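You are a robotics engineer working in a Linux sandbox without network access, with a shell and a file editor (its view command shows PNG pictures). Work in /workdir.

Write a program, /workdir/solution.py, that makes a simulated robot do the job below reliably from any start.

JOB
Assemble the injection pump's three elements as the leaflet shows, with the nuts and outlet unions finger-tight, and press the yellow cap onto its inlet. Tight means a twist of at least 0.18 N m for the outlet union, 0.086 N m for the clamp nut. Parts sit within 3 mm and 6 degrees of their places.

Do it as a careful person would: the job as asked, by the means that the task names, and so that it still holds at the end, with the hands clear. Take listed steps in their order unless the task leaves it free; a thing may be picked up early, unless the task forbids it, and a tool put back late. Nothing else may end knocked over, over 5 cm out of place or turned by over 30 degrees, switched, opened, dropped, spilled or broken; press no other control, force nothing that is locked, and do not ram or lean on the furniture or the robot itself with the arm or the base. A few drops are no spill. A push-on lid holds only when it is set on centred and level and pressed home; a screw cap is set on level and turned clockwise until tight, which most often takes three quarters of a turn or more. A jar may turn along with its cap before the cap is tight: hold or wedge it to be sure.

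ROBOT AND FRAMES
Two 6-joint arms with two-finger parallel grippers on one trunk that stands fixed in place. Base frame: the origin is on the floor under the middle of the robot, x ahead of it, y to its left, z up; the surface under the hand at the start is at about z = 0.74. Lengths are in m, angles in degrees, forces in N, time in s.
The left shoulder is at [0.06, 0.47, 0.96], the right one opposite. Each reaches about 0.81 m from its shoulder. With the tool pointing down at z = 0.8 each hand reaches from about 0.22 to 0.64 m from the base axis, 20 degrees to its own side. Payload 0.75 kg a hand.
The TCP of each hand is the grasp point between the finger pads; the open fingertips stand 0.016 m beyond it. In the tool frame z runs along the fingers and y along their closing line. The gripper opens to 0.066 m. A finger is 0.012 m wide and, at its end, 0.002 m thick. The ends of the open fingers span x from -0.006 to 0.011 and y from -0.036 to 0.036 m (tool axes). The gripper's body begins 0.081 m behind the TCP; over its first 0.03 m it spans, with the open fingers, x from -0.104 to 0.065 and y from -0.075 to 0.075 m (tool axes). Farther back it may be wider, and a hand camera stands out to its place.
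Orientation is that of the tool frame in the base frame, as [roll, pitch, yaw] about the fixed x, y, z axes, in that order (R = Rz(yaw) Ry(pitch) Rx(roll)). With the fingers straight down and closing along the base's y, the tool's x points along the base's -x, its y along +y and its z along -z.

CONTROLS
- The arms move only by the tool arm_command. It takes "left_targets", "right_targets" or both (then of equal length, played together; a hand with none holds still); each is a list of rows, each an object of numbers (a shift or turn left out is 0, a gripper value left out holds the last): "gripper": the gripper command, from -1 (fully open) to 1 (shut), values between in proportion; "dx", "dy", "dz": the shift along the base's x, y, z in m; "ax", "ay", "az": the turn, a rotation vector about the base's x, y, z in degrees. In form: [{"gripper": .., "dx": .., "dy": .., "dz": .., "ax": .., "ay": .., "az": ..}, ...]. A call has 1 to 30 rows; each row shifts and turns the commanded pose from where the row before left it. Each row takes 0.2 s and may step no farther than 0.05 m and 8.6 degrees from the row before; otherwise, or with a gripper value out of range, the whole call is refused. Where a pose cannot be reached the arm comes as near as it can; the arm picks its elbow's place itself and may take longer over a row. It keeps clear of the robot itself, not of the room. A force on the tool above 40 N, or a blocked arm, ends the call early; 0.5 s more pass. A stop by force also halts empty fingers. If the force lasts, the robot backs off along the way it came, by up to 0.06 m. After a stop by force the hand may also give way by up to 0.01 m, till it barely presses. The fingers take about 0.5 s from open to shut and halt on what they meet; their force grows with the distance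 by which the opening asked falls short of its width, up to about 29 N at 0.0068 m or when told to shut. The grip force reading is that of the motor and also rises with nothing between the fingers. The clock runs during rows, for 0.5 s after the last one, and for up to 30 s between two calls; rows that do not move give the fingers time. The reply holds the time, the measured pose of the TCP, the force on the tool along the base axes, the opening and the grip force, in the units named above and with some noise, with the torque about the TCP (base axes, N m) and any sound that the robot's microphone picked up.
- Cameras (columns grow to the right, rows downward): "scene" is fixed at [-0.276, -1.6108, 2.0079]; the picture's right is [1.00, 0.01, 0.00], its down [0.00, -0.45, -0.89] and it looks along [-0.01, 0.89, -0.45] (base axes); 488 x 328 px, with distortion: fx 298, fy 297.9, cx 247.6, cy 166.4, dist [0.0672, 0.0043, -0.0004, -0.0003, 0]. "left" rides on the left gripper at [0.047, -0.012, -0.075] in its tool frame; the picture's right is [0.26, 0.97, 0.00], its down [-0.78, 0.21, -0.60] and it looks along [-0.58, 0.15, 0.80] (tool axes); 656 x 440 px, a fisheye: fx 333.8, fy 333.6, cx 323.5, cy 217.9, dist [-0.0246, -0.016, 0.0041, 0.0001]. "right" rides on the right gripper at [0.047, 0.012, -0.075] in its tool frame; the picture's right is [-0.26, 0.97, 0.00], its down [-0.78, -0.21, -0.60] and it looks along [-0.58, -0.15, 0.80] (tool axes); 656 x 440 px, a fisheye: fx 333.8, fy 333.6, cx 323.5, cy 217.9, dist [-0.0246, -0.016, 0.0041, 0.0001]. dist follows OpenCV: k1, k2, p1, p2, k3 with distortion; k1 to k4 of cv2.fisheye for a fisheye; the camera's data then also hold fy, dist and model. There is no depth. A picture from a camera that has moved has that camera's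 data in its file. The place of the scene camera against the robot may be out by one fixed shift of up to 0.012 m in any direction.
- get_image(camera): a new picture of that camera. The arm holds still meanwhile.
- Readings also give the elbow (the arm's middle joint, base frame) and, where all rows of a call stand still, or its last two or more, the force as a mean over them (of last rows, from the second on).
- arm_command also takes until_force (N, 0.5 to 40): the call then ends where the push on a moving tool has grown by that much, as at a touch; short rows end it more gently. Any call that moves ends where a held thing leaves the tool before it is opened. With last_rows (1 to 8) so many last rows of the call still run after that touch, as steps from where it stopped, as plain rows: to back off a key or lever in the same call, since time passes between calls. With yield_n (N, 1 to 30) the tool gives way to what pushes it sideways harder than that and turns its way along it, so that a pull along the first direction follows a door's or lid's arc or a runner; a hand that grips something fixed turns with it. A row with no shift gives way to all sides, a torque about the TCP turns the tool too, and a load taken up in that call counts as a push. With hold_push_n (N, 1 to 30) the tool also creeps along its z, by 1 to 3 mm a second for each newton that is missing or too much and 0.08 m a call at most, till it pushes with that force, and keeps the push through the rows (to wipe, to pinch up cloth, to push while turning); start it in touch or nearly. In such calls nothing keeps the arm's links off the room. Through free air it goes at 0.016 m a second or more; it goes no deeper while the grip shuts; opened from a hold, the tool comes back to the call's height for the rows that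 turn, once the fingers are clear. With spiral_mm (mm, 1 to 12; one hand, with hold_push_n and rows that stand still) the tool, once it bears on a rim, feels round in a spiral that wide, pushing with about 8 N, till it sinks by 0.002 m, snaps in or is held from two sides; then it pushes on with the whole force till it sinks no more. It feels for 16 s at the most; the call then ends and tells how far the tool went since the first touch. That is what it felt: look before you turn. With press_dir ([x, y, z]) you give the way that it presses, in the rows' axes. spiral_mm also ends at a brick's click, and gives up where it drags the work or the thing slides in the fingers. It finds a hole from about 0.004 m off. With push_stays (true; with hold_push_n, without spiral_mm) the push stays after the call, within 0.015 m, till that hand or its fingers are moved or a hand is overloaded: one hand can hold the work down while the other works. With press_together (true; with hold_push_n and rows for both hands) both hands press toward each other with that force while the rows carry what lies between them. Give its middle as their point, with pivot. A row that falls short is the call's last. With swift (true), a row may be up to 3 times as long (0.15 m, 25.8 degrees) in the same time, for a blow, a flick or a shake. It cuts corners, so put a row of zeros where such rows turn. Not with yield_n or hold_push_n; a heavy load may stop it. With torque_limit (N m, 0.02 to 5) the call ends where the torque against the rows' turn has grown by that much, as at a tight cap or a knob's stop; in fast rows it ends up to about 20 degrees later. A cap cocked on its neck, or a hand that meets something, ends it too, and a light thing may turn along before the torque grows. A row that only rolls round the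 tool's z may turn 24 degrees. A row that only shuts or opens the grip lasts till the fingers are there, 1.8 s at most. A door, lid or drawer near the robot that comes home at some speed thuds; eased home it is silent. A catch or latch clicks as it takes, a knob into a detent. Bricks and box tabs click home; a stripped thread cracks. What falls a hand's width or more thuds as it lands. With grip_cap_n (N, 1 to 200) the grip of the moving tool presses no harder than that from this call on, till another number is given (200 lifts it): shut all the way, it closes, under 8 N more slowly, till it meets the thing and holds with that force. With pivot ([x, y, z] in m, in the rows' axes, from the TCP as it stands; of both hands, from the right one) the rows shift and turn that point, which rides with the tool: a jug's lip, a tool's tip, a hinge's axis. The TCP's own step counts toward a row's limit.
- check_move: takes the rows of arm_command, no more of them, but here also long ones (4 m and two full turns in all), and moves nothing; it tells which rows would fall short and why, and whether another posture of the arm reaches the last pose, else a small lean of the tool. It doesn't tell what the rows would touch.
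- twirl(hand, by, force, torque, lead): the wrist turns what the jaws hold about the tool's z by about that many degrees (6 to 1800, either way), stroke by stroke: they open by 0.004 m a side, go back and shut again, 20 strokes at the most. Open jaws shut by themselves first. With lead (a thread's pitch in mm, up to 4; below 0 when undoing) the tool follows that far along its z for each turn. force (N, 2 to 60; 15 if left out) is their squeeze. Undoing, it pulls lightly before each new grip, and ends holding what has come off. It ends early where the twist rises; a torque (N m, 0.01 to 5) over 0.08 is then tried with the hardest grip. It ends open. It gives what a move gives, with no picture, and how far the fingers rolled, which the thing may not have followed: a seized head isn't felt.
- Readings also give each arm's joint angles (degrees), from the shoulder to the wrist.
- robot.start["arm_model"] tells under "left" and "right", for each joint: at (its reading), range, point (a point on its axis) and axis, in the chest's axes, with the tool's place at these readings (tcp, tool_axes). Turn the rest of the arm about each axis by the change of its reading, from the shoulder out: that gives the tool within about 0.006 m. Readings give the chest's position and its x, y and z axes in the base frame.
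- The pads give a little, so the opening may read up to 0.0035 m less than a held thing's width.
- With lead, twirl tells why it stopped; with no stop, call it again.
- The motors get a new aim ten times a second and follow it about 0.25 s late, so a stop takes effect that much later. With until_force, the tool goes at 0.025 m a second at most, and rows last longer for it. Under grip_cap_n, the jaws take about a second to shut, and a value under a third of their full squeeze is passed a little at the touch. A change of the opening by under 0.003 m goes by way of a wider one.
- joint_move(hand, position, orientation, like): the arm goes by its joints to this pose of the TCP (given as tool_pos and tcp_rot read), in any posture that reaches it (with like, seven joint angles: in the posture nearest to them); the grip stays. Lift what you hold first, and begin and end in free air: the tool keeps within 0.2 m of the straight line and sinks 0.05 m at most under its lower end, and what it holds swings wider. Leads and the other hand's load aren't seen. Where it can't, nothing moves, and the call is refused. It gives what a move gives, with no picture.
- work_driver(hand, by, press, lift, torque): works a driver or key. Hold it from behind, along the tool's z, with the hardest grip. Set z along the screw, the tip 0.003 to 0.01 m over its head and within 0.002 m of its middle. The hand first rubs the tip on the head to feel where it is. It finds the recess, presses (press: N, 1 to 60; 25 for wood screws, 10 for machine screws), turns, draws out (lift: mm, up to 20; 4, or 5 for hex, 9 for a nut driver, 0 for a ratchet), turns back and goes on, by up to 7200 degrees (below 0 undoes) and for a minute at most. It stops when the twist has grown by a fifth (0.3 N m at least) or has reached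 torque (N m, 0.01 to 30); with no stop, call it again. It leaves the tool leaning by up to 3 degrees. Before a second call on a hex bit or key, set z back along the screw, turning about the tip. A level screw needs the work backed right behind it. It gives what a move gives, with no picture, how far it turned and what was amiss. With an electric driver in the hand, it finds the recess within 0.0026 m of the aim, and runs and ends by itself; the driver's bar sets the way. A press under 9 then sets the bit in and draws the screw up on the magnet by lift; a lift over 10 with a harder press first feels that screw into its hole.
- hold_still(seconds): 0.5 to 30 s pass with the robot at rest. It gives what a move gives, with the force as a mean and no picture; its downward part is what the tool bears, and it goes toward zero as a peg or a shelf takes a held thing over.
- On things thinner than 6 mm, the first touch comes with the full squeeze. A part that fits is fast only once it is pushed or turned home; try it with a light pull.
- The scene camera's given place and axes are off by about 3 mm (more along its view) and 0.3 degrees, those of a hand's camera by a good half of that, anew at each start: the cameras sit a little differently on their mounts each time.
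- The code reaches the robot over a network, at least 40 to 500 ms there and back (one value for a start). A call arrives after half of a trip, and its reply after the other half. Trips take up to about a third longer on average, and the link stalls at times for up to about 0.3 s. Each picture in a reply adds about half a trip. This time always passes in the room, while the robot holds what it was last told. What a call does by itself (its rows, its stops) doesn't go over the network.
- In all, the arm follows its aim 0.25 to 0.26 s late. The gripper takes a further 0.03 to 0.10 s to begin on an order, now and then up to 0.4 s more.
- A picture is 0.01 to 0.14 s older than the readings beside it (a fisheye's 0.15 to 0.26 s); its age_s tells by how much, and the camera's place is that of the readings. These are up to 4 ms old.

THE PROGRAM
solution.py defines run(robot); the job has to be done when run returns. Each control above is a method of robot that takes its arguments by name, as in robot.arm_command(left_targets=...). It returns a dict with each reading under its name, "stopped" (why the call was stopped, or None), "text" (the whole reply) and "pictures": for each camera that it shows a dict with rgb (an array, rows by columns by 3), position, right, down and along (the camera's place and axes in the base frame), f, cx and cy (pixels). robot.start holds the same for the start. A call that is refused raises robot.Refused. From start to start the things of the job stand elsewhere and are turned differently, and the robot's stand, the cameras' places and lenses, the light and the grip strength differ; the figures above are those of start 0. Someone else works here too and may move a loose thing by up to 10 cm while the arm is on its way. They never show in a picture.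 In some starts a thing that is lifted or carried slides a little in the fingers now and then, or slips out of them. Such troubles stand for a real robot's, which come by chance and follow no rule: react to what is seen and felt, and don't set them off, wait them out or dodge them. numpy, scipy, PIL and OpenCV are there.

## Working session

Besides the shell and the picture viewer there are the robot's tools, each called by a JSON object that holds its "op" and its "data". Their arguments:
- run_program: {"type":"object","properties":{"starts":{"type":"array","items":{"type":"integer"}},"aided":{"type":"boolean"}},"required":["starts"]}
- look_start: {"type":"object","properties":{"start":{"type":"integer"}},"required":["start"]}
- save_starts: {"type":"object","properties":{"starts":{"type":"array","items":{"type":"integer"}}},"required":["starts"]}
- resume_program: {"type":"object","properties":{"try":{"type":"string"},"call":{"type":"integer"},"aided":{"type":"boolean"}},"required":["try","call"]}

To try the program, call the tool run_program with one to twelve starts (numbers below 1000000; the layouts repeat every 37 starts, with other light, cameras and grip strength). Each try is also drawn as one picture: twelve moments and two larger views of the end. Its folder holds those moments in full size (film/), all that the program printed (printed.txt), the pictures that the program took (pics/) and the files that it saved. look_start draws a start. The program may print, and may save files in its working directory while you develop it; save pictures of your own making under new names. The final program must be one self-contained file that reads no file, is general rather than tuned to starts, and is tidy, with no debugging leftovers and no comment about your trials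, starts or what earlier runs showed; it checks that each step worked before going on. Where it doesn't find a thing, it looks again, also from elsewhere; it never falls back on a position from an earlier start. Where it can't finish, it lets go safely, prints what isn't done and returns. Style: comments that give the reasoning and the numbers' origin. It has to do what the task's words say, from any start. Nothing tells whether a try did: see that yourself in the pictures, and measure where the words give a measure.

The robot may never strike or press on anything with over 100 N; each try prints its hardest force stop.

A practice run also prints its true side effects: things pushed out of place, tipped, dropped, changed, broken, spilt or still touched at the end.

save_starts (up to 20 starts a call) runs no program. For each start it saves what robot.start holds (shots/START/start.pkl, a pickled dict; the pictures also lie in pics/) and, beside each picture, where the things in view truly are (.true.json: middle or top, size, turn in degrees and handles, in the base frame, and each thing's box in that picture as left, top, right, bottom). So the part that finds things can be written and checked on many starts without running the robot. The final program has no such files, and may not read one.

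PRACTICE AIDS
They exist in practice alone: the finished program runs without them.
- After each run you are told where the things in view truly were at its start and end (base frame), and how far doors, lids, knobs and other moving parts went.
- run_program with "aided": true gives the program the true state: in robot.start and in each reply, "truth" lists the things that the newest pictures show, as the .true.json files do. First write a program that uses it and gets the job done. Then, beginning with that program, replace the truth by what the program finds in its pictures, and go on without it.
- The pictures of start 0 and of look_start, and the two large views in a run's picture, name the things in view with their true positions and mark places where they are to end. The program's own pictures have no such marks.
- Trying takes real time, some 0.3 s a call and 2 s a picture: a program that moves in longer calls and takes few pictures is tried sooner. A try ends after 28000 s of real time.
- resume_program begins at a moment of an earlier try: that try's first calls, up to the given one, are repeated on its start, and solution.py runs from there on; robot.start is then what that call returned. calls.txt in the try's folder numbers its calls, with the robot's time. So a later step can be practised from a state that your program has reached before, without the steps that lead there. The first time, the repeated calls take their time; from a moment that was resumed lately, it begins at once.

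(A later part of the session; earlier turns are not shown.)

```bash
cd /workdir; ls; wc -l src/*.py; cat build.py; cat solution.py
```

```text
__pycache__
build.py
dev
lib.py
mont.py
old
pics
runs
shots
solution.py
src
start0
tab.py
  172 src/10_kin.py
  151 src/20_shape.py
   82 src/22_view.py
  109 src/24_fit.py
  123 src/26_models.py
  205 src/30_arm.py
   84 src/40_calib.py
  190 src/42_search.py
  214 src/50_bench.py
  137 src/55_plan.py
  237 src/60_handle.py
  199 src/70_job.py
 1903 total
import glob
open('/workdir/lib.py','w').write(''.join(open(f).read() for f in sorted(glob.glob('/workdir/src/*.py'))))
import sys; sys.path[:0]=['/workdir','/workdir/dev']
from harness import *
def run(robot):
    n=int(os.getcwd().split('start')[-1]); rs=np.random.RandomState(n); Tap.quick=True
    shares=[0.03,rs.uniform(0.2,0.9),rs.uniform(0.2,1.8)]; rs.shuffle(shares)
    idx=[0,2,15] if n%2 else [1,15,16]
    full(robot,only=[0,1,2,15,16],drops=dict(zip(idx,shares)),noscrew=(15,16,17),limit=1800)
```

```bash
cd /workdir; cat src/10_kin.py src/20_shape.py src/22_view.py
```

```text
import collections
import functools
import itertools

import cv2
import numpy as np
from scipy.spatial.transform import Rotation

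MM = 0.001
DEG = np.pi / 180
UP = np.array([0.0, 0.0, 1.0])
HANDS = ('left', 'right')


class Trouble(Exception):
    """A step did not work out."""


def note(*words):
    pass


# ---------------------------------------------------------------- poses and kinematics

def rot_x(a):
    c, s = np.cos(a), np.sin(a)
    return np.array([[1, 0, 0], [0, c, -s], [0, s, c]])


def rot_y(a):
    c, s = np.cos(a), np.sin(a)
    return np.array([[c, 0, s], [0, 1, 0], [-s, 0, c]])


def rot_z(a):
    c, s = np.cos(a), np.sin(a)
    return np.array([[c, -s, 0], [s, c, 0], [0, 0, 1]])


def turn(vector):
    return cv2.Rodrigues(np.array(vector, float))[0]


def turn_of(matrix):
    return Rotation.from_matrix(matrix).as_rotvec()


def pose(place=(0, 0, 0), axes=np.eye(3)):
    out = np.eye(4)
    out[:3, :3], out[:3, 3] = axes, place
    return out


def inverse(p):
    return pose(-p[:3, :3].T @ p[:3, 3], p[:3, :3].T)


def apply(p, points):
    return np.asarray(points) @ p[:3, :3].T + p[:3, 3]


def nudge(p, twist):
    """The pose shifted by twist[:3] and turned about its own origin by twist[3:] (outer axes)."""
    return pose(p[:3, 3] + twist[:3], turn(twist[3:]) @ p[:3, :3])


def gap(p, ref):
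    """The twist that nudges ref into p."""
    return np.r_[p[:3, 3] - ref[:3, 3], turn_of(p[:3, :3] @ ref[:3, :3].T)]


def lifted(p, height):
    return pose(p[:3, 3] + height * UP, p[:3, :3])


def spun(angle):
    """A turn about a body's own z."""
    return pose(axes=rot_z(angle))


def tilt_of(p):
    return np.arccos(np.clip(p[2, 2], -1, 1))


def yaw_of(p):
    return np.arctan2(p[1, 0] - p[0, 1], p[0, 0] + p[1, 1])


def wrap(angle, period=2 * np.pi):
    return (angle + period / 2) % period - period / 2


def eased(count):
    """Shares of a way, up to 1, that begin and end slowly."""
    share = np.arange(1, count + 1) / count
    return share ** 2 * (3 - 2 * share)


def leaning(heading, lean):
    """Tool axes that lean from straight down toward a heading, with the camera underneath."""
    return rot_z(heading) @ rot_y(np.pi - lean)


# Link sizes as robot.start["arm_model"] gives them. The arms mirror each other.
MIRROR = {'left': -1.0, 'right': 1.0}
SHOULDER = {'left': np.array([0.06, 0.47, 0.96]), 'right': np.array([0.06, -0.47, 0.96])}
UPPER_ARM = np.array([0.06, 0.0, 0.3])
FOREARM = 0.3
WRIST_TO_TCP = 0.1997


def chain(hand, q):
    """Tool pose, elbow and wrist centre for six joint angles."""
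    m = MIRROR[hand]
    upper = rot_z(m * q[0]) @ rot_y(q[1])
    fore = upper @ rot_y(q[2])
    elbow = SHOULDER[hand] + upper @ UPPER_ARM
    wrist = elbow + FOREARM * fore[:, 2]
    axes = fore @ rot_z(m * q[3]) @ rot_y(q[4]) @ rot_z(m * q[5])
    return pose(wrist + WRIST_TO_TCP * axes[:, 2], axes), elbow, wrist


def forward(hand, q):
    return chain(hand, q)[0]


def jacobian(hand, q):
    here = forward(hand, q)
    return np.array([gap(forward(hand, q + d), here) for d in np.eye(6) * 1e-5]).T / 1e-5


def backward(hand, tool):
    """Joint angles for a tool pose (elbow up, wrist bent down), or None beyond reach."""
    m = MIRROR[hand]
    w = tool[:3, 3] - WRIST_TO_TCP * tool[:3, 2] - SHOULDER[hand]
    upper, crank = np.linalg.norm(UPPER_ARM), np.arctan2(UPPER_ARM[0], UPPER_ARM[2])
    cosine = (w @ w - upper ** 2 - FOREARM ** 2) / (2 * upper * FOREARM)
    if abs(cosine) > 1:
        return None
    bend, waist = np.arccos(cosine), np.arctan2(w[1], w[0])
    shoulder = (np.arctan2(np.hypot(w[0], w[1]), w[2]) - crank
                - np.arctan2(FOREARM * np.sin(bend), upper + FOREARM * np.cos(bend)))
    r = (rot_z(waist) @ rot_y(shoulder + bend + crank)).T @ tool[:3, :3]
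    return np.array([m * waist, shoulder, bend + crank, m * np.arctan2(r[1, 2], r[0, 2]),
                     np.arccos(np.clip(r[2, 2], -1, 1)), m * np.arctan2(r[2, 1], -r[2, 0])])


def bearing(hand, point):
    """Heading from a shoulder to a point."""
    d = np.asarray(point) - SHOULDER[hand]
    return np.arctan2(d[1], d[0])


def refine_joints(hand, coarse, tool):
    """Joint angles that explain a tool pose read to 0.1 mm, from angles read to 0.1 degree."""
    weight = np.repeat([1 / (0.1 * MM), 1 / (0.06 * DEG)], 3)
    system = np.vstack([jacobian(hand, coarse) * weight[:, None], np.eye(6) / (0.06 * DEG)])
    miss = gap(tool, forward(hand, coarse))
    return coarse + np.linalg.lstsq(system, np.r_[miss * weight, np.zeros(6)], rcond=None)[0]


def read_joints(reply, hand):
    axes = Rotation.from_euler('xyz', reply[hand + '_tcp_rot'], degrees=True).as_matrix()
    coarse = np.radians(np.delete(reply[hand + '_joint angles'], 2))    # the third entry is a dummy
    return refine_joints(hand, coarse, pose(reply[hand + '_tool_pos'], axes))


def read_camera(picture):
    axes = np.array([picture['right'], picture['down'], picture['along']]).T
    return pose(picture['position'], Rotation.from_matrix(axes).as_matrix())



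# ---------------------------------------------------------------- shapes and their visible edges

def along_line(a, b, spacing):
    count = int(np.linalg.norm(b - a) / spacing + 0.7)
    return (a + np.outer(np.arange(count) + 0.5, b - a) / max(count, 1),
            np.tile((b - a) / np.linalg.norm(b - a), (count, 1)))


def along_ring(centre, radius, z, spacing):
    a = np.linspace(0, 2 * np.pi, max(8, int(2 * np.pi * radius / spacing)), endpoint=False)
    c, s = np.cos(a), np.sin(a)
    return np.c_[centre[0] + radius * c, centre[1] + radius * s, z + 0 * a], np.c_[-s, c, 0 * a]


class Prism:
    """An upright round or convex prism, perhaps with round holes. Built in mm, kept in m."""

    def __init__(self, low, high, diameter=None, corners=None, at=(0, 0), holes=(), rims=(True, True), sides=True):
        self.low, self.high, self.at = low * MM, high * MM, np.array(at, float) * MM
        self.radius = None if diameter is None else diameter * MM / 2
        self.corners = None if corners is None else np.array(corners, float) * MM + self.at
        self.holes = [(np.array([x, y]) * MM + self.at, d * MM / 2) for x, y, d in holes]
        self.rims, self.sides = rims, sides     # which of its edges show clearly in pictures
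        self.extent = self.radius or np.linalg.norm(self.corners - self.at, axis=1).max()
        if corners is not None:
            self.runs = np.roll(self.corners, -1, 0) - self.corners
            self.normals = self.runs[:, ::-1] * [1, -1] / np.linalg.norm(self.runs, axis=1)[:, None]
            self.levels = (self.normals * self.corners).sum(1)

    def moved(self, placed, plain=False):
        """A copy for another frame, in which this one's stands upright. A plain copy is only in the way."""
        def flat(points):
            return np.asarray(points) @ placed[:2, :2].T / MM

        return Prism((self.low + placed[2, 3]) / MM, (self.high + placed[2, 3]) / MM,
                     self.radius and 2 * self.radius / MM, None if self.radius else flat(self.corners - self.at),
                     flat(self.at) + placed[:2, 3] / MM,
                     [(*flat(centre - self.at), 2 * radius / MM) for centre, radius in self.holes],
                     (False, False) if plain else self.rims, self.sides and not plain)

    def rim(self, z, spacing):
        if self.radius:
            return [along_ring(self.at, self.radius, z, spacing)]
        return [along_line(np.r_[c, z], np.r_[c + run, z], spacing) for c, run in zip(self.corners, self.runs)]

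    def edges(self, eye, spacing):
        """Points and tangents along its rims, creases and outline as seen from eye."""
        out = []
        for z in itertools.compress((self.low, self.high), self.rims):
            out += self.rim(z, spacing) + [along_ring(centre, radius, z, spacing) for centre, radius in self.holes]
        uprights = []
        if self.sides and self.radius:
            d = eye[:2] - self.at
            if np.linalg.norm(d) > self.radius:
                swing = np.arccos(self.radius / np.linalg.norm(d))
                uprights = [self.at + self.radius * np.array([np.cos(a), np.sin(a)])
                            for a in np.arctan2(d[1], d[0]) + np.array([swing, -swing])]
        elif self.sides:
            facing = self.normals @ eye[:2] > self.levels
            sharp = (self.normals * np.roll(self.normals, 1, 0)).sum(1) < np.cos(40 * DEG)
            uprights = self.corners[(facing != np.roll(facing, 1)) | (facing & sharp)]
        return out + [along_line(np.r_[foot, self.low], np.r_[foot, self.high], spacing) for foot in uprights]

    def hides(self, points, eye, skin=0.15 * MM):
        """Whether it lies between each point and the eye; the skin keeps its own edges in sight."""
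        ray = eye - points + 1e-12

        def within(centre, radius):
            d = points[:, :2] - centre
            a, b = (ray[:, :2] ** 2).sum(1), (d * ray[:, :2]).sum(1)
            root = np.sqrt(np.maximum(b * b - a * ((d * d).sum(1) - radius ** 2), 0))
            return (-b - root) / a, (-b + root) / a

        ends = (np.array([[self.low + skin], [self.high - skin]]) - points[:, 2]) / ray[:, 2]
        enter, leave = np.maximum(ends.min(0), 0), np.minimum(ends.max(0), 1)
        if self.radius:
            first, last = within(self.at, self.radius - skin)
        else:
            rate = ray[:, :2] @ self.normals.T + 1e-15
            cross = (self.levels - skin - points[:, :2] @ self.normals.T) / rate
            first, last = np.where(rate < 0, cross, -9).max(1), np.where(rate > 0, cross, 9).min(1)
        enter, leave = np.maximum(enter, first), np.minimum(leave, last)
        hidden = enter < leave
        for centre, radius in self.holes:
            first, last = within(centre, radius + skin)
            hidden &= (enter < first) | (leave > last)
        return hidden

    def distance(self, points):
        """About how far each point lies outside it (holes left aside)."""
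        if self.radius:
            aside = np.linalg.norm(points[..., :2] - self.at, axis=-1) - self.radius
        else:
            aside = (points[..., :2] @ self.normals.T - self.levels).max(-1)
        beyond = np.maximum(self.low - points[..., 2], points[..., 2] - self.high)
        return np.hypot(np.maximum(aside, 0), np.maximum(beyond, 0)) + np.minimum(np.maximum(aside, beyond), 0)


class Mark:
    """A line drawn on a shape, through corners given in mm. It hides nothing."""

    def __init__(self, corners):
        self.corners = np.array(corners, float) * MM

    def edges(self, eye, spacing):
        return [along_line(a, b, spacing) for a, b in zip(self.corners, self.corners[1:])]

    def hides(self, points, eye):
        return np.zeros(len(points), bool)

    def distance(self, points):
        return np.full(points.shape[:-1], np.inf)


def oblong(length, width, radius=0):
    """Corners, anticlockwise, of a rectangle with rounded corners."""
    steps = np.linspace(0, np.pi / 2, 5 if radius else 1)
    return [(sx * (length / 2 - radius) + radius * np.cos(a + k * np.pi / 2),
             sy * (width / 2 - radius) + radius * np.sin(a + k * np.pi / 2))
            for k, (sx, sy) in enumerate([(1, 1), (-1, 1), (-1, -1), (1, -1)]) for a in steps]


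def hexagon(across_flats):
    return [across_flats / np.sqrt(3) * np.array([np.cos(a), np.sin(a)]) for a in np.arange(6) * np.pi / 3]


def hidden_by(prisms, placed, points, eye):
    back = inverse(placed)
    points, eye = apply(back, points), apply(back, eye)
    hidden = np.zeros(len(points), bool)
    for prism in prisms:
        hidden |= prism.hides(points, eye)
    return hidden


def visible_edges(prisms, eye, spacing):
    """Edge points and tangents, in the shape's own frame, that the shape itself leaves in sight."""
    pieces = [piece for prism in prisms for piece in prism.edges(eye, spacing)]
    points, tangents = (np.vstack(column) for column in zip(*pieces))
    seen = ~hidden_by(prisms, np.eye(4), points, eye)
    return points[seen], tangents[seen]


def lozenge(middle, end, reach):
    """Outline round a middle circle and two smaller ones at x = +-reach (diameters)."""
    flank = np.arccos((middle - end) / 2 / reach)
    half = [(reach + end / 2 * np.cos(a), end / 2 * np.sin(a)) for a in np.linspace(-flank, flank, 9)]
    half += [(middle / 2 * np.cos(a), middle / 2 * np.sin(a)) for a in np.linspace(flank, np.pi - flank, 5)]
    return np.vstack([half, -np.array(half)])


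# ---------------------------------------------------------------- pictures

class View:
    """A fisheye picture with the camera's pose and the pixels that show the scene."""

    def __init__(self, picture, camera):
        self.picture, self.camera = picture, camera
        self.rgb = picture['rgb']
        self.focal = np.array([picture['f'], picture['fy']])
        self.centre = np.array([picture['cx'], picture['cy']])
        self.bend = np.r_[picture['dist'][::-1], 1.0]
        self.smooth = cv2.GaussianBlur(np.float32(self.rgb), (0, 0), 0.6)
        self.uncover()

    def uncover(self):
        rows, columns = np.indices(self.rgb.shape[:2])
        # The lens circle darkens the corners from about 335 px off the middle.
        self.clear = (np.hypot(columns - self.centre[0], rows - self.centre[1]) < 335).astype(np.uint8)
        self.clear[:3] = self.clear[-3:] = self.clear[:, :3] = self.clear[:, -3:] = 0

    def pixels(self, local):
        """Pixels of points given in the camera's frame."""
        off = np.hypot(local[..., 0], local[..., 1]) + 1e-12
        angle = np.minimum(np.arctan2(off, local[..., 2]), 1.6)
        return local[..., :2] * (angle * np.polyval(self.bend, angle ** 2) / off)[..., None] * self.focal + self.centre

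    def project(self, points):
        return self.pixels(apply(inverse(self.camera), points))

    def rays(self, pixels):
        flat = (np.asarray(pixels) - self.centre) / self.focal
        off = np.linalg.norm(flat, axis=-1) + 1e-12
        angle = off
        for _ in range(6):
            angle = off / np.polyval(self.bend, angle ** 2)
        local = np.concatenate([flat * (np.sin(angle) / off)[..., None], np.cos(angle)[..., None]], -1)
        return local @ self.camera[:3, :3].T

    def on_level(self, pixels, height):
        rays, eye = self.rays(pixels), self.camera[:3, 3]
        return eye + rays * ((height - eye[2]) / np.minimum(rays[..., 2], -1e-3))[..., None]

    @staticmethod
    def sample(image, pixels, how=cv2.INTER_LINEAR):
        flat = np.asarray(pixels, np.float32).reshape(-1, 2)
        padded = np.zeros((-(-max(len(flat), 1) // 512) * 512, 2), np.float32)
        padded[:len(flat)] = flat
        values = cv2.remap(image, padded.reshape(-1, 512, 2), None, how)
        return values.reshape(len(padded), -1)[:len(flat)].reshape(np.shape(pixels)[:-1] + image.shape[2:])

    def shows(self, pixels):
        return self.sample(self.clear, pixels, cv2.INTER_NEAREST) > 0

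    def table_colour(self):
        """The commonest colour where the picture looks down on the table's level."""
        pixels = np.mgrid[0:self.rgb.shape[1]:12, 0:self.rgb.shape[0]:12].reshape(2, -1).T
        pixels = pixels[self.shows(pixels) & (self.rays(pixels)[:, 2] < -0.45)]
        colours = self.sample(self.smooth, pixels)
        coolness = np.log((colours[:, 2] + 8) / (colours[:, 0] + 8))
        return np.median(colours[coolness >= np.median(coolness)], 0)

    def normals(self, points, tangents):
        pixels = self.project(points)
        along = self.project(points + 0.1 * MM * tangents) - pixels
        along /= np.linalg.norm(along, axis=-1, keepdims=True) + 1e-12
        return pixels, along[..., ::-1] * [1, -1]

    def steps(self, pixels, normals, reach, keep=3):
        """The strongest colour steps across each edge point: offset (px), contrast and brighter side."""
        across = np.arange(-reach - 1.5, reach + 1.6, 0.5)
        spots = (pixels[:, None, None] + across[:, None, None] * normals[:, None, None]
                 + np.array([-1.0, 0.0, 1.0])[:, None] * (normals[:, ::-1] * [1, -1])[:, None, None])
        profile = self.sample(self.smooth, spots, cv2.INTER_CUBIC).mean(2)
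        change = profile[:, 2:] - profile[:, :-2]
        size = np.linalg.norm(change, axis=-1) / np.sqrt(3)
        left, middle, right = size[:, :-2], size[:, 1:-1], size[:, 2:]
        peak = np.where((middle >= left) & (middle > right) & self.shows(spots[:, 2:-2, 1]), middle, 0)
        fine = across[2:-2] + 0.25 * (left - right) / np.minimum(left - 2 * middle + right, -1e-6)
        best = np.argsort(-peak, axis=1)[:, :keep]
        return [np.take_along_axis(a, best, 1) for a in (fine, peak, np.sign(change.sum(-1))[:, 1:-1])]
```

```bash
cd /workdir; cat src/24_fit.py src/26_models.py
```

```text
    def cover(self, points, margin):
        """Blank out the convex body spanned by these points (camera frame), and margin px round it."""
        mix = np.linspace(0, 1, 9)[:, None, None, None]
        chords = (mix * points[:, None] + (1 - mix) * points[None]).reshape(9, -1, 3)
        chords[..., 2] = np.maximum(chords[..., 2], 1 * MM)
        hull = cv2.convexHull(np.round(self.pixels(chords.reshape(-1, 3))).astype(np.int32))
        cv2.fillConvexPoly(self.clear, hull, 0)
        cv2.polylines(self.clear, [hull], True, 0, 2 * margin + 1)


def edge_rows(view, prisms, placed, others=()):
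    """Edge points that the view should show: world points, pixels and picture normals."""
    eye = view.camera[:3, 3]
    spacing = 3.0 * np.linalg.norm(eye - placed[:3, 3]) / view.focal[0]
    points, tangents = visible_edges(prisms, apply(inverse(placed), eye), spacing)
    points, tangents = apply(placed, points), tangents @ placed[:3, :3].T
    pixels, normals = view.normals(points, tangents)
    seen = view.shows(pixels)
    for their_prisms, their_pose in others:
        seen[seen] = ~hidden_by(their_prisms, their_pose, points[seen], eye)
    return points[seen], pixels[seen], normals[seen]


def pixel_rates(view, points, normals, origin):
    """How far each edge point moves across its edge (px) per twist of the body about origin."""
    pixels = view.project(points)
    slope = np.stack([((view.project(points + d) - pixels) * normals).sum(1) for d in np.eye(3) * 1e-5], 1) / 1e-5
    return np.hstack([slope, np.cross(points - origin, slope)])


def firmness(contrast):
    """Trust in a colour step, 0 to 1: grain makes steps of up to about 3 grey levels per pixel."""
    return contrast ** 2 / (contrast ** 2 + 6.0 ** 2)


class Fit:
    """A body's pose refined until its edges lie on colour steps in one or more views."""

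    def __init__(self, views, prisms, start, prior, others=(), reaches=(5, 3, 2, 2), centre=None):
        """prior is the information (inverse covariance) of the twist away from centre (or start)."""
        self.pose, self.match, self.count, self.information = start, 0.0, 0, np.zeros((6, 6))
        centre = start if centre is None else centre
        bleed = 0.0     # bright sides bleed over dark ones by a part of a pixel
        for reach in reaches:
            found = []
            for view in views:
                points, pixels, normals = edge_rows(view, prisms, self.pose, others)
                if len(points):
                    found.append([pixel_rates(view, points, normals, self.pose[:3, 3]),
                                  *view.steps(pixels, normals, reach)])
            if not found:
                return
            rates, offsets, contrast, side = (np.vstack(column) for column in zip(*found))
            trust, away, step = firmness(contrast), gap(self.pose, centre), np.zeros(6)
            for spread in np.geomspace(0.6 * reach, max(0.55, 0.2 * reach), 6):
                misses = offsets + bleed * side - (rates @ step)[:, None]
                weights = trust / (1 + (misses / spread) ** 2) ** 2
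                best = np.arange(len(rates)), weights.argmax(1)
                rows = np.c_[rates, -side[best]]
                # Errors along one edge go together, so a point counts for less than its own scatter.
                normal = rows.T @ (rows * weights[best][:, None]) / 1.0 ** 2
                pull = rows.T @ (weights[best] * offsets[best]) / 1.0 ** 2
                normal[6, 6] += 1 / 0.3 ** 2
                whole = normal.copy()
                whole[:6, :6] += prior
                pull[:6] -= prior @ away
                *step, bleed = np.linalg.solve(whole, pull)
                step = np.array(step)
            self.pose = nudge(self.pose, step)
        self.information = normal[:6, :6] - np.outer(normal[:6, 6], normal[6, :6]) / normal[6, 6]
        self.count = len(rates)
        self.match = float((trust * np.exp(-0.5 * (misses / 0.8) ** 2)).max(1).mean())

    def sure(self, match, count):
        return self.match >= match and self.count >= count


def best_fit(views, prisms, starts, prior, others=(), fit=None):
    """The best of the fits from several starts, given with the likeliest first.

    A fit only finds edges within about 1.5 mm of its start. Right ones match by 0.5 to 0.9, wrong ones
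    by 0.2 to 0.5, so a later start has to do clearly better, and a match of 0.68 ends the search."""
    for start in starts:
        if fit and fit.sure(0.68, 40):
            break
        rival = Fit(views, prisms, start, prior, others, reaches=(6, 4, 3, 2, 2))
        if not fit or rival.sure(fit.match + 0.03, fit.count / 2) or rival.count > 2 * fit.count:
            fit = rival
    return fit


def around(placed, step, axes=(0, 1)):
    """A pose, and then its neighbours a step away along these base axes."""
    shifts = sorted(itertools.product((0, -step, step), repeat=len(axes)), key=np.count_nonzero)
    return [pose(shift @ np.eye(3)[list(axes)]) @ placed for shift in shifts]


def firm(shift, tilt, spin=None):
    """Information of a pose known to these standard errors; shift may be one per axis."""
    return np.diag(1 / np.r_[np.ones(3) * shift, tilt, tilt, tilt if spin is None else spin] ** 2)


def about(information, axes, lever):
    """Information given in these axes about a point at lever from a body's origin, restated for Fit."""
    move = np.kron(np.eye(2), axes.T)
    move[:3, 3:] = axes.T @ np.cross(np.eye(3), lever).T
    return move.T @ information @ move



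# ---------------------------------------------------------------- the gripper, the pump and its parts

FULL_OPENING = 66 * MM
PAD = np.array([3.5, 0, 13]) * MM       # the middle of the fingertips, where they pinch
TABLE = 0.74


def finger_edges(width):
    """The two long edges and the end of each finger's inner face, in the tool frame."""
    edges = [[(9.2, 3.8, 12.3), (13.9, 13.8, -10.9)], [(-3.4, 0.4, 11.4), (-20.5, 5.1, -36.3)],
             [(1.4, -0.1, 16.4), (6.1, 0, 16.7)]]
    return [Mark((np.array(edge) + [0, width / MM / 2, 0]) * [1, side, 1]) for edge in edges for side in (-1, 1)]


def finger_hulls(width):
    """Convex pieces of both fingers in the tool frame, as the hand cameras show them."""
    blade = [(x, y, 14.7) for x in (-1.2, 8.7) for y in (0.3, 1.6)]
    blade += [(18.5, 5.5, -33), (18.5, 24.5, -33), (-22, 6.5, -42), (-22, 27, -42)]
    blade += [(x, y, -58) for x in (-27, 18) for y in (8.2, 27)]
    knuckle = [(16.5 + 10 * np.cos(a), y, -48 + 10 * np.sin(a)) for a in np.arange(12) * np.pi / 6 for y in (7, 28)]
    root = list(itertools.product((-22, 20), (8.5, 29), (-56, -82)))
    return [(np.array(piece) * MM + [0, width / 2, 0]) * [1, side, 1]
            for piece in (blade, knuckle, root) for side in (-1, 1)]


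@functools.lru_cache
def gripper_points(opening):
    """Points all over the gripper's edges in the tool frame, to test for room."""
    boxes = [((-22, 22), (-75, 75), (-103, -78)),       # rail
             ((35, 66), (-28, 28), (-105, -72)),        # hand camera, on either hand
             ((-125, -40), (-25, 25), (-145, -92)),     # housing on the other side
             ((-42, 25), (-30, 30), (-200, -103))]      # wrist
    hulls = finger_hulls(opening) + [np.array(list(itertools.product(*box))) * MM for box in boxes]
    points = np.vstack([np.linspace(a, b, int(np.linalg.norm(b - a) / (7 * MM)) + 2)
                        for hull in hulls for a, b in itertools.combinations(hull, 2)])
    cells = points / np.where(points[:, 2:] > -25 * MM, 3 * MM, 12 * MM)
    return points[np.unique(np.round(cells), axis=0, return_index=True)[1]]


# The pump's frame lies in the middle of its top face, with y along the row of elements.
ELEMENTS = (-50, 0, 50)
STUDS = (-90, 90)
PUMP_HEIGHT = 124 * MM
PLAIN = dict(rims=(False, False), sides=False)     # in the way, but with no sharp edges to go by
INLET = (-58, 72)
PUMP_BODY = [Prism(-124, -114, corners=oblong(146, 306), at=(-5.5, -17.5), **PLAIN),
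             *[Prism(-114, -108, 19, at=bolt, **PLAIN) for bolt in itertools.product((-65.5, 54.5), (-159, 123))],
             Prism(-116, -8, corners=oblong(70, 208), **PLAIN),
             Prism(-116, -42, corners=oblong(86, 208), **PLAIN),
             Prism(-116, -14, corners=oblong(88, 55), at=(0, -131.5), **PLAIN),
             Prism(-95, -55, corners=oblong(50, 40), at=(-60, -22), **PLAIN),
             Prism(-95, -50, corners=oblong(40, 40), at=(0, 124), **PLAIN)]
PUMP = [Prism(-20, 0, corners=oblong(63.1, 204.3, 5.3), holes=[(0, y, 25) for y in ELEMENTS],
              rims=(False, True), sides=False),
        *[Prism(0, 7.7, 17.7, at=(0, y)) for y in STUDS],
        *[Prism(7.7, 27.2, 7.6, at=(0, y)) for y in STUDS],
        *[Prism(0, 6, 5.8, at=(x, y), rims=(False, False)) for x in (-21, 21) for y in ELEMENTS],
        Mark([(-35.4, y, z) for y, z in ((47.5, -8.4), (-91.2, -8.4), (-91.2, -36.9), (47.5, -36.9), (47.5, -8.4))]),
        Mark([(-35.4, y, z) for y, z in ((13.1, -13.3), (-57.1, -13.3), (-57.1, -33.3), (13.1, -33.3), (13.1, -13.3))]),
        Prism(-3, -2, 11.5, at=INLET, holes=[(0, 0, 5.5)], rims=(False, True), sides=False),
        Prism(-16.4, -3, 13.8, at=INLET, rims=(False, False)),
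        Prism(-22, -16.4, corners=np.fliplr(hexagon(18.8))[::-1], at=INLET),
        Prism(-50, -22, 26, at=INLET, **PLAIN),
        *PUMP_BODY]


class Kind:
    """A kind of part: its shape, how it rests and where it is gripped. Given in mm and degrees.

    holds: heights above its foot at which the pads can hold it, each with its width there.
    look: ranges of its warmth and brightness, see tint.
    rest: the height of its foot above the table as it is laid out, upright and perhaps in a holder.
    falls: the tilts with which it can come to rest on the bare table, on its side first.
    period: the turn after which it looks the same; 0 if it is round.
    sign: what to look for while its turn is unknown."""

    def __init__(self, name, count, shape, holds, look, falls, rest=0, mass=0.02, period=0, holder=(), sign=None):
        self.name, self.count, self.shape, self.sign, self.holder = name, count, shape, sign or shape, list(holder)
        self.holds, self.look, self.mass, self.period = np.array(holds) * MM, np.array(look), mass, period * DEG
        self.grip, self.width = self.holds[0]       # the hold by which it is fitted
        self.keyed = period == 180                  # whether its turn matters on the pump
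        self.height = max(prism.high for prism in shape)
        self.radius = max(prism.extent for prism in shape)
        self.points = np.vstack([points for prism in shape for z in (prism.low, prism.high)
                                 for points, _ in prism.rim(z, 4 * MM)])
        self.stances = [pose(rest * MM * UP)] + [self.stance(tilt * DEG) for tilt in falls]

    def stance(self, tilt):
        """Its pose when it rests on level zero with this tilt."""
        tilted = pose(axes=rot_x(tilt))
        return lifted(tilted, -apply(tilted, self.points)[:, 2].min())


TOP, LOW, BARE = dict(rims=(False, True)), dict(rims=(True, False)), dict(rims=(False, False))
BARREL = Kind('barrel', 3, [Prism(0, 35, 22, **BARE),
                            Prism(35, 43, corners=lozenge(32, 15, 21), holes=[(x, 0, 6.8) for x in (-21, 21)]),
                            Prism(43, 60, 30, holes=[(0, 0, 22.4)], **TOP)],
              holds=[(54, 30), (8, 22)], look=((-1, 0.5), (-3, -0.25)), falls=(82, 0, 180), rest=6, mass=0.22, period=180,
              holder=[Prism(-6, 24, corners=oblong(45, 58), **PLAIN)],
              sign=[Prism(0, 35, 22, **LOW), Prism(35, 43, 32, **PLAIN), Prism(43, 60, 30, holes=[(0, 0, 22.4)], **TOP)])
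PLATE = Kind('clamp plate', 1, [Prism(0, 6, corners=oblong(43.5, 203.5, 7.4),
                                      holes=[(0, y, 33.6) for y in ELEMENTS] + [(0, y, 11) for y in STUDS])],
             holds=[(0, 44)], look=((-1, 2), (-1, 1)), falls=(0,), rest=16, mass=0.3, period=180,
             holder=[Prism(-16, -1, corners=oblong(36, 160), **PLAIN)],
             sign=[Prism(0, 6, 60, holes=[(0, 0, 33.6)], **TOP)])
NUT = Kind('clamp nut', 2, [Prism(0, 1.9, 18.3), Prism(1.9, 10.6, corners=hexagon(13.5), holes=[(0, 0, 8.8)])],
           holds=[(10.6, 13.5), (1, 18)], look=((-0.2, 0.35), (-0.4, 0.5)), falls=(104, 180), period=60)
SEAT = Kind('valve seat', 3, [Prism(0.3, 5.7, 21.7), Prism(5.7, 21.8, 14.7, holes=[(0, 0, 9.7)])],
            holds=[(20, 15), (2, 22)], look=((-0.2, 0.35), (-0.4, 0.5)), falls=(102, 180))
VALVE = Kind('delivery valve', 3, [Prism(1.2, 14.2, 6.9, **LOW), Prism(14.2, 21, 11.1), Prism(21, 26.3, 6.1, **TOP)],
             holds=[(20.5, 12)], look=((-0.2, 0.55), (-0.4, 1)), falls=(79, 0), rest=6,
             holder=[Prism(-6, 10, corners=oblong(28, 36), **PLAIN)])
SPRING = Kind('delivery spring', 3, [Prism(0.7, 17.3, 10.7, holes=[(0, 0, 10)])],
              holds=[(15.5, 12)], look=((-0.2, 0.9), (-2, -0.35)), falls=(90, 0), rest=6)
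UNION = Kind('outlet union', 3, [Prism(0.4, 8.3, 21.8, **LOW), Prism(8.3, 29.8, corners=hexagon(26)),
                                 Prism(29.8, 42.1, 21.8), Prism(42.1, 57, 13.4, **BARE),
                                 Prism(57, 58, 11.6, holes=[(0, 0, 2.5)], sides=False, **TOP)],
             holds=[(27.5, 26), (38.5, 22), (52, 14)], look=((0.45, 3), (-0.5, 1)), falls=(90,), mass=0.14, period=60)
CAP = Kind('dust cap', 1, [Prism(0.4, 15.6, 19.9)], holds=[(10, 20), (6, 20)], look=((0.45, 3), (0.05, 1)),
           falls=(90, 180))
# In the order of search: what is found easily is kept out of the search for the rest.
KINDS = (BARREL, UNION, PLATE, CAP, SEAT, NUT, SPRING, VALVE)
```

```bash
cd /workdir; cat src/30_arm.py src/40_calib.py
```

```text
# ---------------------------------------------------------------- one arm and its camera

# The joints are springs with friction: a joint rests up to BAND to either side of its command plus its
# sag, and creeps toward the middle. Measured with small steps; the load is that of these three masses.
MASSES = (0.8, 0.9, 0.35)       # kg at the elbow, the wrist and the TCP
SAG = np.array([0, 0.156, 0.104, 0, 0.6, 0]) * DEG      # per N m
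BAND = np.array([0.13, 0.12, 0.28, 0.11, 0.12, 0.15]) * DEG
BAND_GROWTH = np.array([0, 0.084, 0, 0, 0, 0]) * DEG    # per N m
EMPTY = 3 * MM                  # jaws nearer than this hold nothing


class Arm:
    """One arm: its readings, their calibration, and moves that make up for the joints' friction."""

    def __init__(self, robot, hand):
        self.robot, self.hand = robot, hand
        self.errors = np.zeros(15)      # joint offsets, shift of the shoulder, twist of the gripper
        self.heard = ''                 # sounds since this was last cleared
        self.read(robot.start)
        self.aim = None                 # commanded joint angles, while they are known
        self.read_mount = inverse(forward(hand, self.q)) @ read_camera(robot.start['pictures'][hand])
        self.mount = self.read_mount    # the camera's true place on the gripper
        self.opening = FULL_OPENING     # as commanded
        self.trim = np.zeros(6)         # sag that the model misses in this posture, with this load
        self.held = None                # the part in the jaws, with its pose in the tool frame
        self.parked = False

    def read(self, reply):
        self.reply = reply
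        self.heard += str(reply.get('heard', ''))
        self.q = read_joints(reply, self.hand)
        self.width = reply[self.hand + '_grip_width']

    def tool_at(self, q, errors):
        return pose(errors[6:9]) @ forward(self.hand, q + errors[:6]) @ nudge(np.eye(4), errors[9:])

    @property
    def tool(self):
        return self.tool_at(self.q, self.errors)

    def joints_for(self, tool):
        """The readings at which the tool truly has this pose, or None beyond reach."""
        q = backward(self.hand, pose(-self.errors[6:9]) @ tool @ inverse(nudge(np.eye(4), self.errors[9:])))
        return None if q is None else q - self.errors[:6]

    def statics(self, q):
        """Per joint, the sag and the half width of the friction band in this posture."""
        def energy(angles):
            tool, elbow, wrist = chain(self.hand, angles)
            return 9.81 * (np.dot(MASSES, [elbow[2], wrist[2], tool[2, 3]]) + burden * apply(tool, centre)[2])

        burden, centre = (self.held.kind.mass, self.held.pose[:3, 3]) if self.held else (0, PAD)
        load = np.array([energy(q) - energy(q + d) for d in np.eye(6) * 1e-5]) / 1e-5
        return SAG * load + self.trim, BAND + BAND_GROWTH * np.abs(load)

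    def look(self):
        # A picture is up to 0.26 s older than its readings, so the arm must have come to rest.
        self.rest()
        picture = self.robot.get_image(camera=self.hand)['pictures'][self.hand]
        # The arm may creep on after a move, and the picture's own data are the newest reading.
        self.q = refine_joints(self.hand, self.q, read_camera(picture) @ inverse(self.read_mount))
        view = View(picture, self.tool @ self.mount)
        view.q = self.q
        self.mask_fingers(view)
        return view

    def mask_fingers(self, view):
        view.uncover()
        for hull in finger_hulls(self.width):
            view.cover(apply(inverse(self.mount), hull), 3)

    def measure_mount(self, views):
        """Find the camera's true place from the open fingers, which stay sharp in a blend of pictures."""
        blend = View(dict(views[0].picture, rgb=np.mean([view.rgb for view in views], 0)), self.read_mount)
        fits = [Fit([blend], finger_edges(FULL_OPENING), pose(shift), firm(2.5 * MM, 0.15 * DEG), centre=np.eye(4))
                for shift in itertools.product((-2.4 * MM, 0, 2.4 * MM), repeat=3)]
        best = max(fits, key=lambda fit: fit.match)
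        self.mount = inverse(best.pose) @ self.read_mount
        for view in views:
            view.camera = self.tool_at(view.q, self.errors) @ self.mount
            self.mask_fingers(view)
        return best.match > 0.8

    def order(self, control, **arguments):
        """Make a call. It is trouble if the call is refused or cut short, or if the jaws lose their part."""
        self.aim, self.parked = None, False
        try:
            self.read(control(**arguments))
        except self.robot.Refused as refusal:
            raise Trouble('a move was refused: %s' % refusal)
        # Jaws that slide off a tight nut end the call too, which is no trouble.
        if self.reply['stopped'] and 'left the tool' not in self.reply['stopped']:
            raise Trouble(self.reply['stopped'])
        self.check_hold()

    def check_hold(self):
        if self.held and (self.width < EMPTY or 'left the tool' in str(self.reply['stopped'])):
            raise Trouble('the %s slipped out' % self.held.kind.name)

    def jump(self, aim):
        """Command joint angles outright. Rows only add to the last command, which no reading gives."""
        tool = forward(self.hand, aim)
        angles = Rotation.from_matrix(tool[:3, :3]).as_euler('xyz', degrees=True)
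        self.order(self.robot.joint_move, hand=self.hand, position=list(tool[:3, 3]), orientation=list(angles),
                   like=list(np.insert(aim / DEG, 2, 0.0)))
        self.aim = aim

    def rest(self):
        """Put each command in the middle of its band, so that the arm stays where it is."""
        try:
            self.jump(self.q - self.statics(self.q)[0])
        except Trouble:
            # Against a joint's stop or a thing this can fail. The command is then at the readings, or near.
            self.aim = self.q
            self.check_hold()

    def play(self, aims, openings=None, **options):
        """Command these joint angles, one row each (split where a row would be too long)."""
        if self.aim is None:
            self.rest()
        rows, last, before = [], self.aim, forward(self.hand, self.aim)
        # Shift, turn, and any one joint's step: with a longer one the robot might take another posture.
        longest = np.array([40 * MM, 8.5 * DEG, 12 * DEG]) * [1, *[2.4 if options.get('swift') else 1] * 2]
        for aim, self.opening in zip(aims, openings or [self.opening] * len(aims)):
            whole = [*np.linalg.norm(gap(forward(self.hand, aim), before).reshape(2, 3), axis=1), np.abs(aim - last).max()]
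            for last in np.linspace(last, aim, int((whole / longest).max()) + 2)[1:]:
                after = forward(self.hand, last)
                step = gap(after, before) * np.repeat([1, 1 / DEG], 3)
                rows.append(dict(zip(('dx', 'dy', 'dz', 'ax', 'ay', 'az'), map(float, step)),
                                 gripper=float(np.clip(1 - 2 * self.opening / FULL_OPENING, -1, 1))))
                before = after
        for k in range(0, len(rows), 30):
            self.order(self.robot.arm_command, **{self.hand + '_targets': rows[k:k + 30]}, **options)
        # The robot shortens a command that it cannot reach, and it moves one that presses by itself.
        if not ('hold_push_n' in options or self.reply['stopped'] or any('out of reach' in key for key in self.reply)):
            self.aim = last

    def jaws(self, opening):
        if self.aim is None:
            self.rest()
        self.play([self.aim], [opening])

    def press(self, force):
        self.rest()
        self.play([self.aim] * 8, hold_push_n=force, press_dir=[0, 0, -1])

    def aims_for(self, path, slack=0.03 * DEG):
        """Commands for a run of joint angles: each joint's command leads it in the way it has to go."""
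        aims, reached, way = [], self.q, np.zeros(6)
        for q in path:
            moving = np.abs(q - reached) > slack
            way, reached = np.where(moving, np.sign(q - reached), way), np.where(moving, q, reached)
            sag, band = self.statics(reached)
            aims.append(reached - sag + way * band)
        return aims

    def path_for(self, tools):
        path = [self.joints_for(tool) for tool in tools]
        if any(q is None for q in path):
            raise Trouble('a pose is out of reach')
        return path

    def follow(self, path):
        self.play(self.aims_for(path))

    def glide(self, tool, step=10 * MM):
        """Move along a straight line to a pose, easing in and out."""
        here = self.tool
        whole = gap(tool, here)
        count = int(1.5 * max(np.linalg.norm(whole[:3]) / step, np.linalg.norm(whole[3:]) / (5 * DEG))) + 2
        self.follow(self.path_for(nudge(here, share * whole) for share in eased(count)))

    def steer(self, tool, point, tolerance):
        """Joint angles that bring a point of the tool to a pose nearby, moving as few joints as will do.

        The wrist's joints move the tool in finer steps than the others, at the price of a slight tilt."""
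        here = self.tool @ pose(point)
        slope = np.array([gap(self.tool_at(self.q + d, self.errors) @ pose(point), here)
                          for d in np.eye(6) * 1e-5]).T / 1e-5 / tolerance[:, None]
        miss = gap(tool @ pose(point), here) / tolerance
        for joints in ([3, 4, 5], [0, 3, 4, 5], [1, 3, 4, 5], [2, 3, 4, 5], [0, 1, 3, 4, 5], [0, 2, 3, 4, 5]):
            step = np.zeros(6)
            step[joints] = np.linalg.lstsq(slope[:, joints], miss, rcond=None)[0]
            if np.abs(slope @ step - miss).max() < 0.6 and np.abs(step).max() < 3 * DEG:
                return self.q + step
        return self.path_for([tool])[0]

    def hone(self, tool, point, aside, high, radius=0):
        """Bring a point of the tool, and what lies within a radius of it, to its place.

        Every move scatters by 0.5 mm, so it may take a few."""
        tolerance = np.r_[aside, aside, high, [min(1 * DEG, aside / (radius + MM))] * 3]
        for again in range(4):
            miss = gap(tool @ pose(point), self.tool @ pose(point))
            note('hone', miss * U6)
            if again and np.linalg.norm(miss[:3]) > 4.5 * MM:
                raise Trouble('the hand has met something')
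            if np.linalg.norm([*miss[:2], miss[5] * radius]) < aside and abs(miss[2]) < high:
                return
            before, goal = self.q, self.steer(tool, point, tolerance)
            self.follow([goal])
            # Part of a miss comes back every time, so a part of it is allowed for from now on.
            self.trim = self.trim + 0.4 * (self.q - goal) * (goal != before)


# ---------------------------------------------------------------- finding the pump, and calibrating on it

def spot_pump(view, expected=None):
    """The pump in a picture from a camera that is only roughly calibrated, or None.

    On a map of the level of its top face, the bores are three dark discs in a bright row."""
    cell, level = 2 * MM, TABLE + PUMP_HEIGHT
    offsets = np.arange(-150, 151) * cell
    grid = np.stack(np.broadcast_arrays(view.camera[0, 3] + offsets[:, None], view.camera[1, 3] + offsets, level), -1)
    pixels = view.project(grid)
    grey, shown = view.sample(view.smooth, pixels).mean(-1), view.shows(pixels).astype(np.float32)
    radius = np.hypot(*np.mgrid[-10:11, -10:11]) * cell

    def mean(low, high):
        kernel = np.float32((radius >= low) & (radius < high))
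        return cv2.filter2D(grey * shown, -1, kernel) / (cv2.filter2D(shown, -1, kernel) + 0.05 * kernel.sum())

    darkness = (mean(15 * MM, 20 * MM) - mean(0, 10 * MM)) * shown
    guesses = []
    for yaw, scale in itertools.product(np.arange(0, 180, 4) * DEG, (0.92, 1.0, 1.08)):
        step = rot_z(yaw)[:2, 1] * ELEMENTS[2] * MM * scale / cell
        row = np.minimum.reduce([cv2.warpAffine(darkness, np.c_[np.eye(2), k * step[::-1]], darkness.shape)
                                 for k in (-1, 0, 1)])
        spot = np.unravel_index(row.argmax(), row.shape)
        # A row that looks longer than it is lies nearer to the camera.
        guesses.append((row[spot], view.camera[:3, 3] + (grid[spot] - view.camera[:3, 3]) / scale, yaw))
    starts = [pose(place, rot_z(yaw + half)) for _, place, yaw in sorted(guesses, key=lambda guess: -guess[0])[:3]
              for half in (0, np.pi)]
    if expected is not None:
        # Closer than the bores are to each other, so that the row cannot be taken one bore off.
        starts = [start for start in starts if np.linalg.norm(gap(start, expected) / np.repeat([0.04, 0.4], 3)) < 1]
        starts.append(expected)
    fits = [Fit([view], PUMP, start, firm(10 * MM, 4 * DEG), reaches=(12, 8, 5, 3, 2, 2)) for start in starts]
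    # The top face is symmetric; the name plate and the inlet add evidence for the right way round.
    best = max(fits, key=lambda fit: (fit.match - 0.35) * fit.count)
    return best if best.sure(0.55, 250) else None


class Calibration:
    """Both arms' errors and the pump's pose, solved together from all sightings of the pump."""

    # Standard errors of an arm: the task gives 2 to 6 degrees at the tool, most of it in the wrist.
    ARM = np.r_[[0.7 * DEG] * 3, [2.5 * DEG] * 3, [1.5 * MM] * 3, [0.7 * MM] * 3, [0.1 * DEG] * 3]
    # The pump stands level on the table, anywhere and turned any way.
    STAND = np.array([1, 1, 3 * MM, 0.05 * DEG, 0.05 * DEG, 1])

    def __init__(self, arms):
        self.arms, self.sightings, self.pump = list(arms), [], None

    def add(self, arm, view, fit):
        seen = inverse(view.camera) @ fit.pose
        if self.pump is None:
            self.pump = pose([*fit.pose[:2, 3], TABLE + PUMP_HEIGHT], rot_z(yaw_of(fit.pose)))
        # The camera's pose is off by some 0.2 mm and 0.04 degrees that the errors do not explain.
        lever = np.eye(6)
        lever[:3, 3:] = np.cross(np.eye(3), fit.pose[:3, 3] - view.camera[:3, 3]).T
        spread = 2 * np.linalg.inv(fit.information + np.eye(6)) + lever @ np.linalg.inv(firm(0.2 * MM, 0.04 * DEG)) @ lever.T
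        self.sightings.append([arm, view.q, seen, np.linalg.cholesky(np.linalg.inv(spread)).T, None])

    def solve(self, afresh=False):
        """Gauss-Newton steps that give less weight to sightings far from the rest."""
        spreads = np.r_[self.ARM, self.ARM, self.STAND]
        for _ in range(5):
            level = pose([*self.pump[:2, 3], TABLE + PUMP_HEIGHT], rot_z(yaw_of(self.pump)))
            rows = [np.diag(1 / spreads)]
            misses = [np.r_[self.arms[0].errors, self.arms[1].errors, gap(self.pump, level)] / spreads]
            for sighting in self.sightings:
                arm, q, seen, whiten, slope = sighting
                here = arm.tool_at(q, arm.errors) @ arm.mount @ seen
                if afresh or slope is None:
                    slope = sighting[4] = np.array([gap(arm.tool_at(q, arm.errors + d) @ arm.mount @ seen, here)
                                                    for d in np.eye(15) * 1e-5]).T / 1e-5
                miss = whiten @ gap(here, self.pump)
                weight = (1 + miss @ miss / 12) ** -0.5
                row = np.zeros((6, 36))
                row[:, 15 * self.arms.index(arm):][:, :15], row[:, 30:] = slope, -np.eye(6)
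                rows.append(weight * whiten @ row)
                misses.append(weight * miss)
            step = -np.linalg.lstsq(np.vstack(rows), np.concatenate(misses), rcond=None)[0]
            for arm, part in zip(self.arms, (step[:15], step[15:30])):
                arm.errors = arm.errors + part
            self.pump = nudge(self.pump, step[30:])
```

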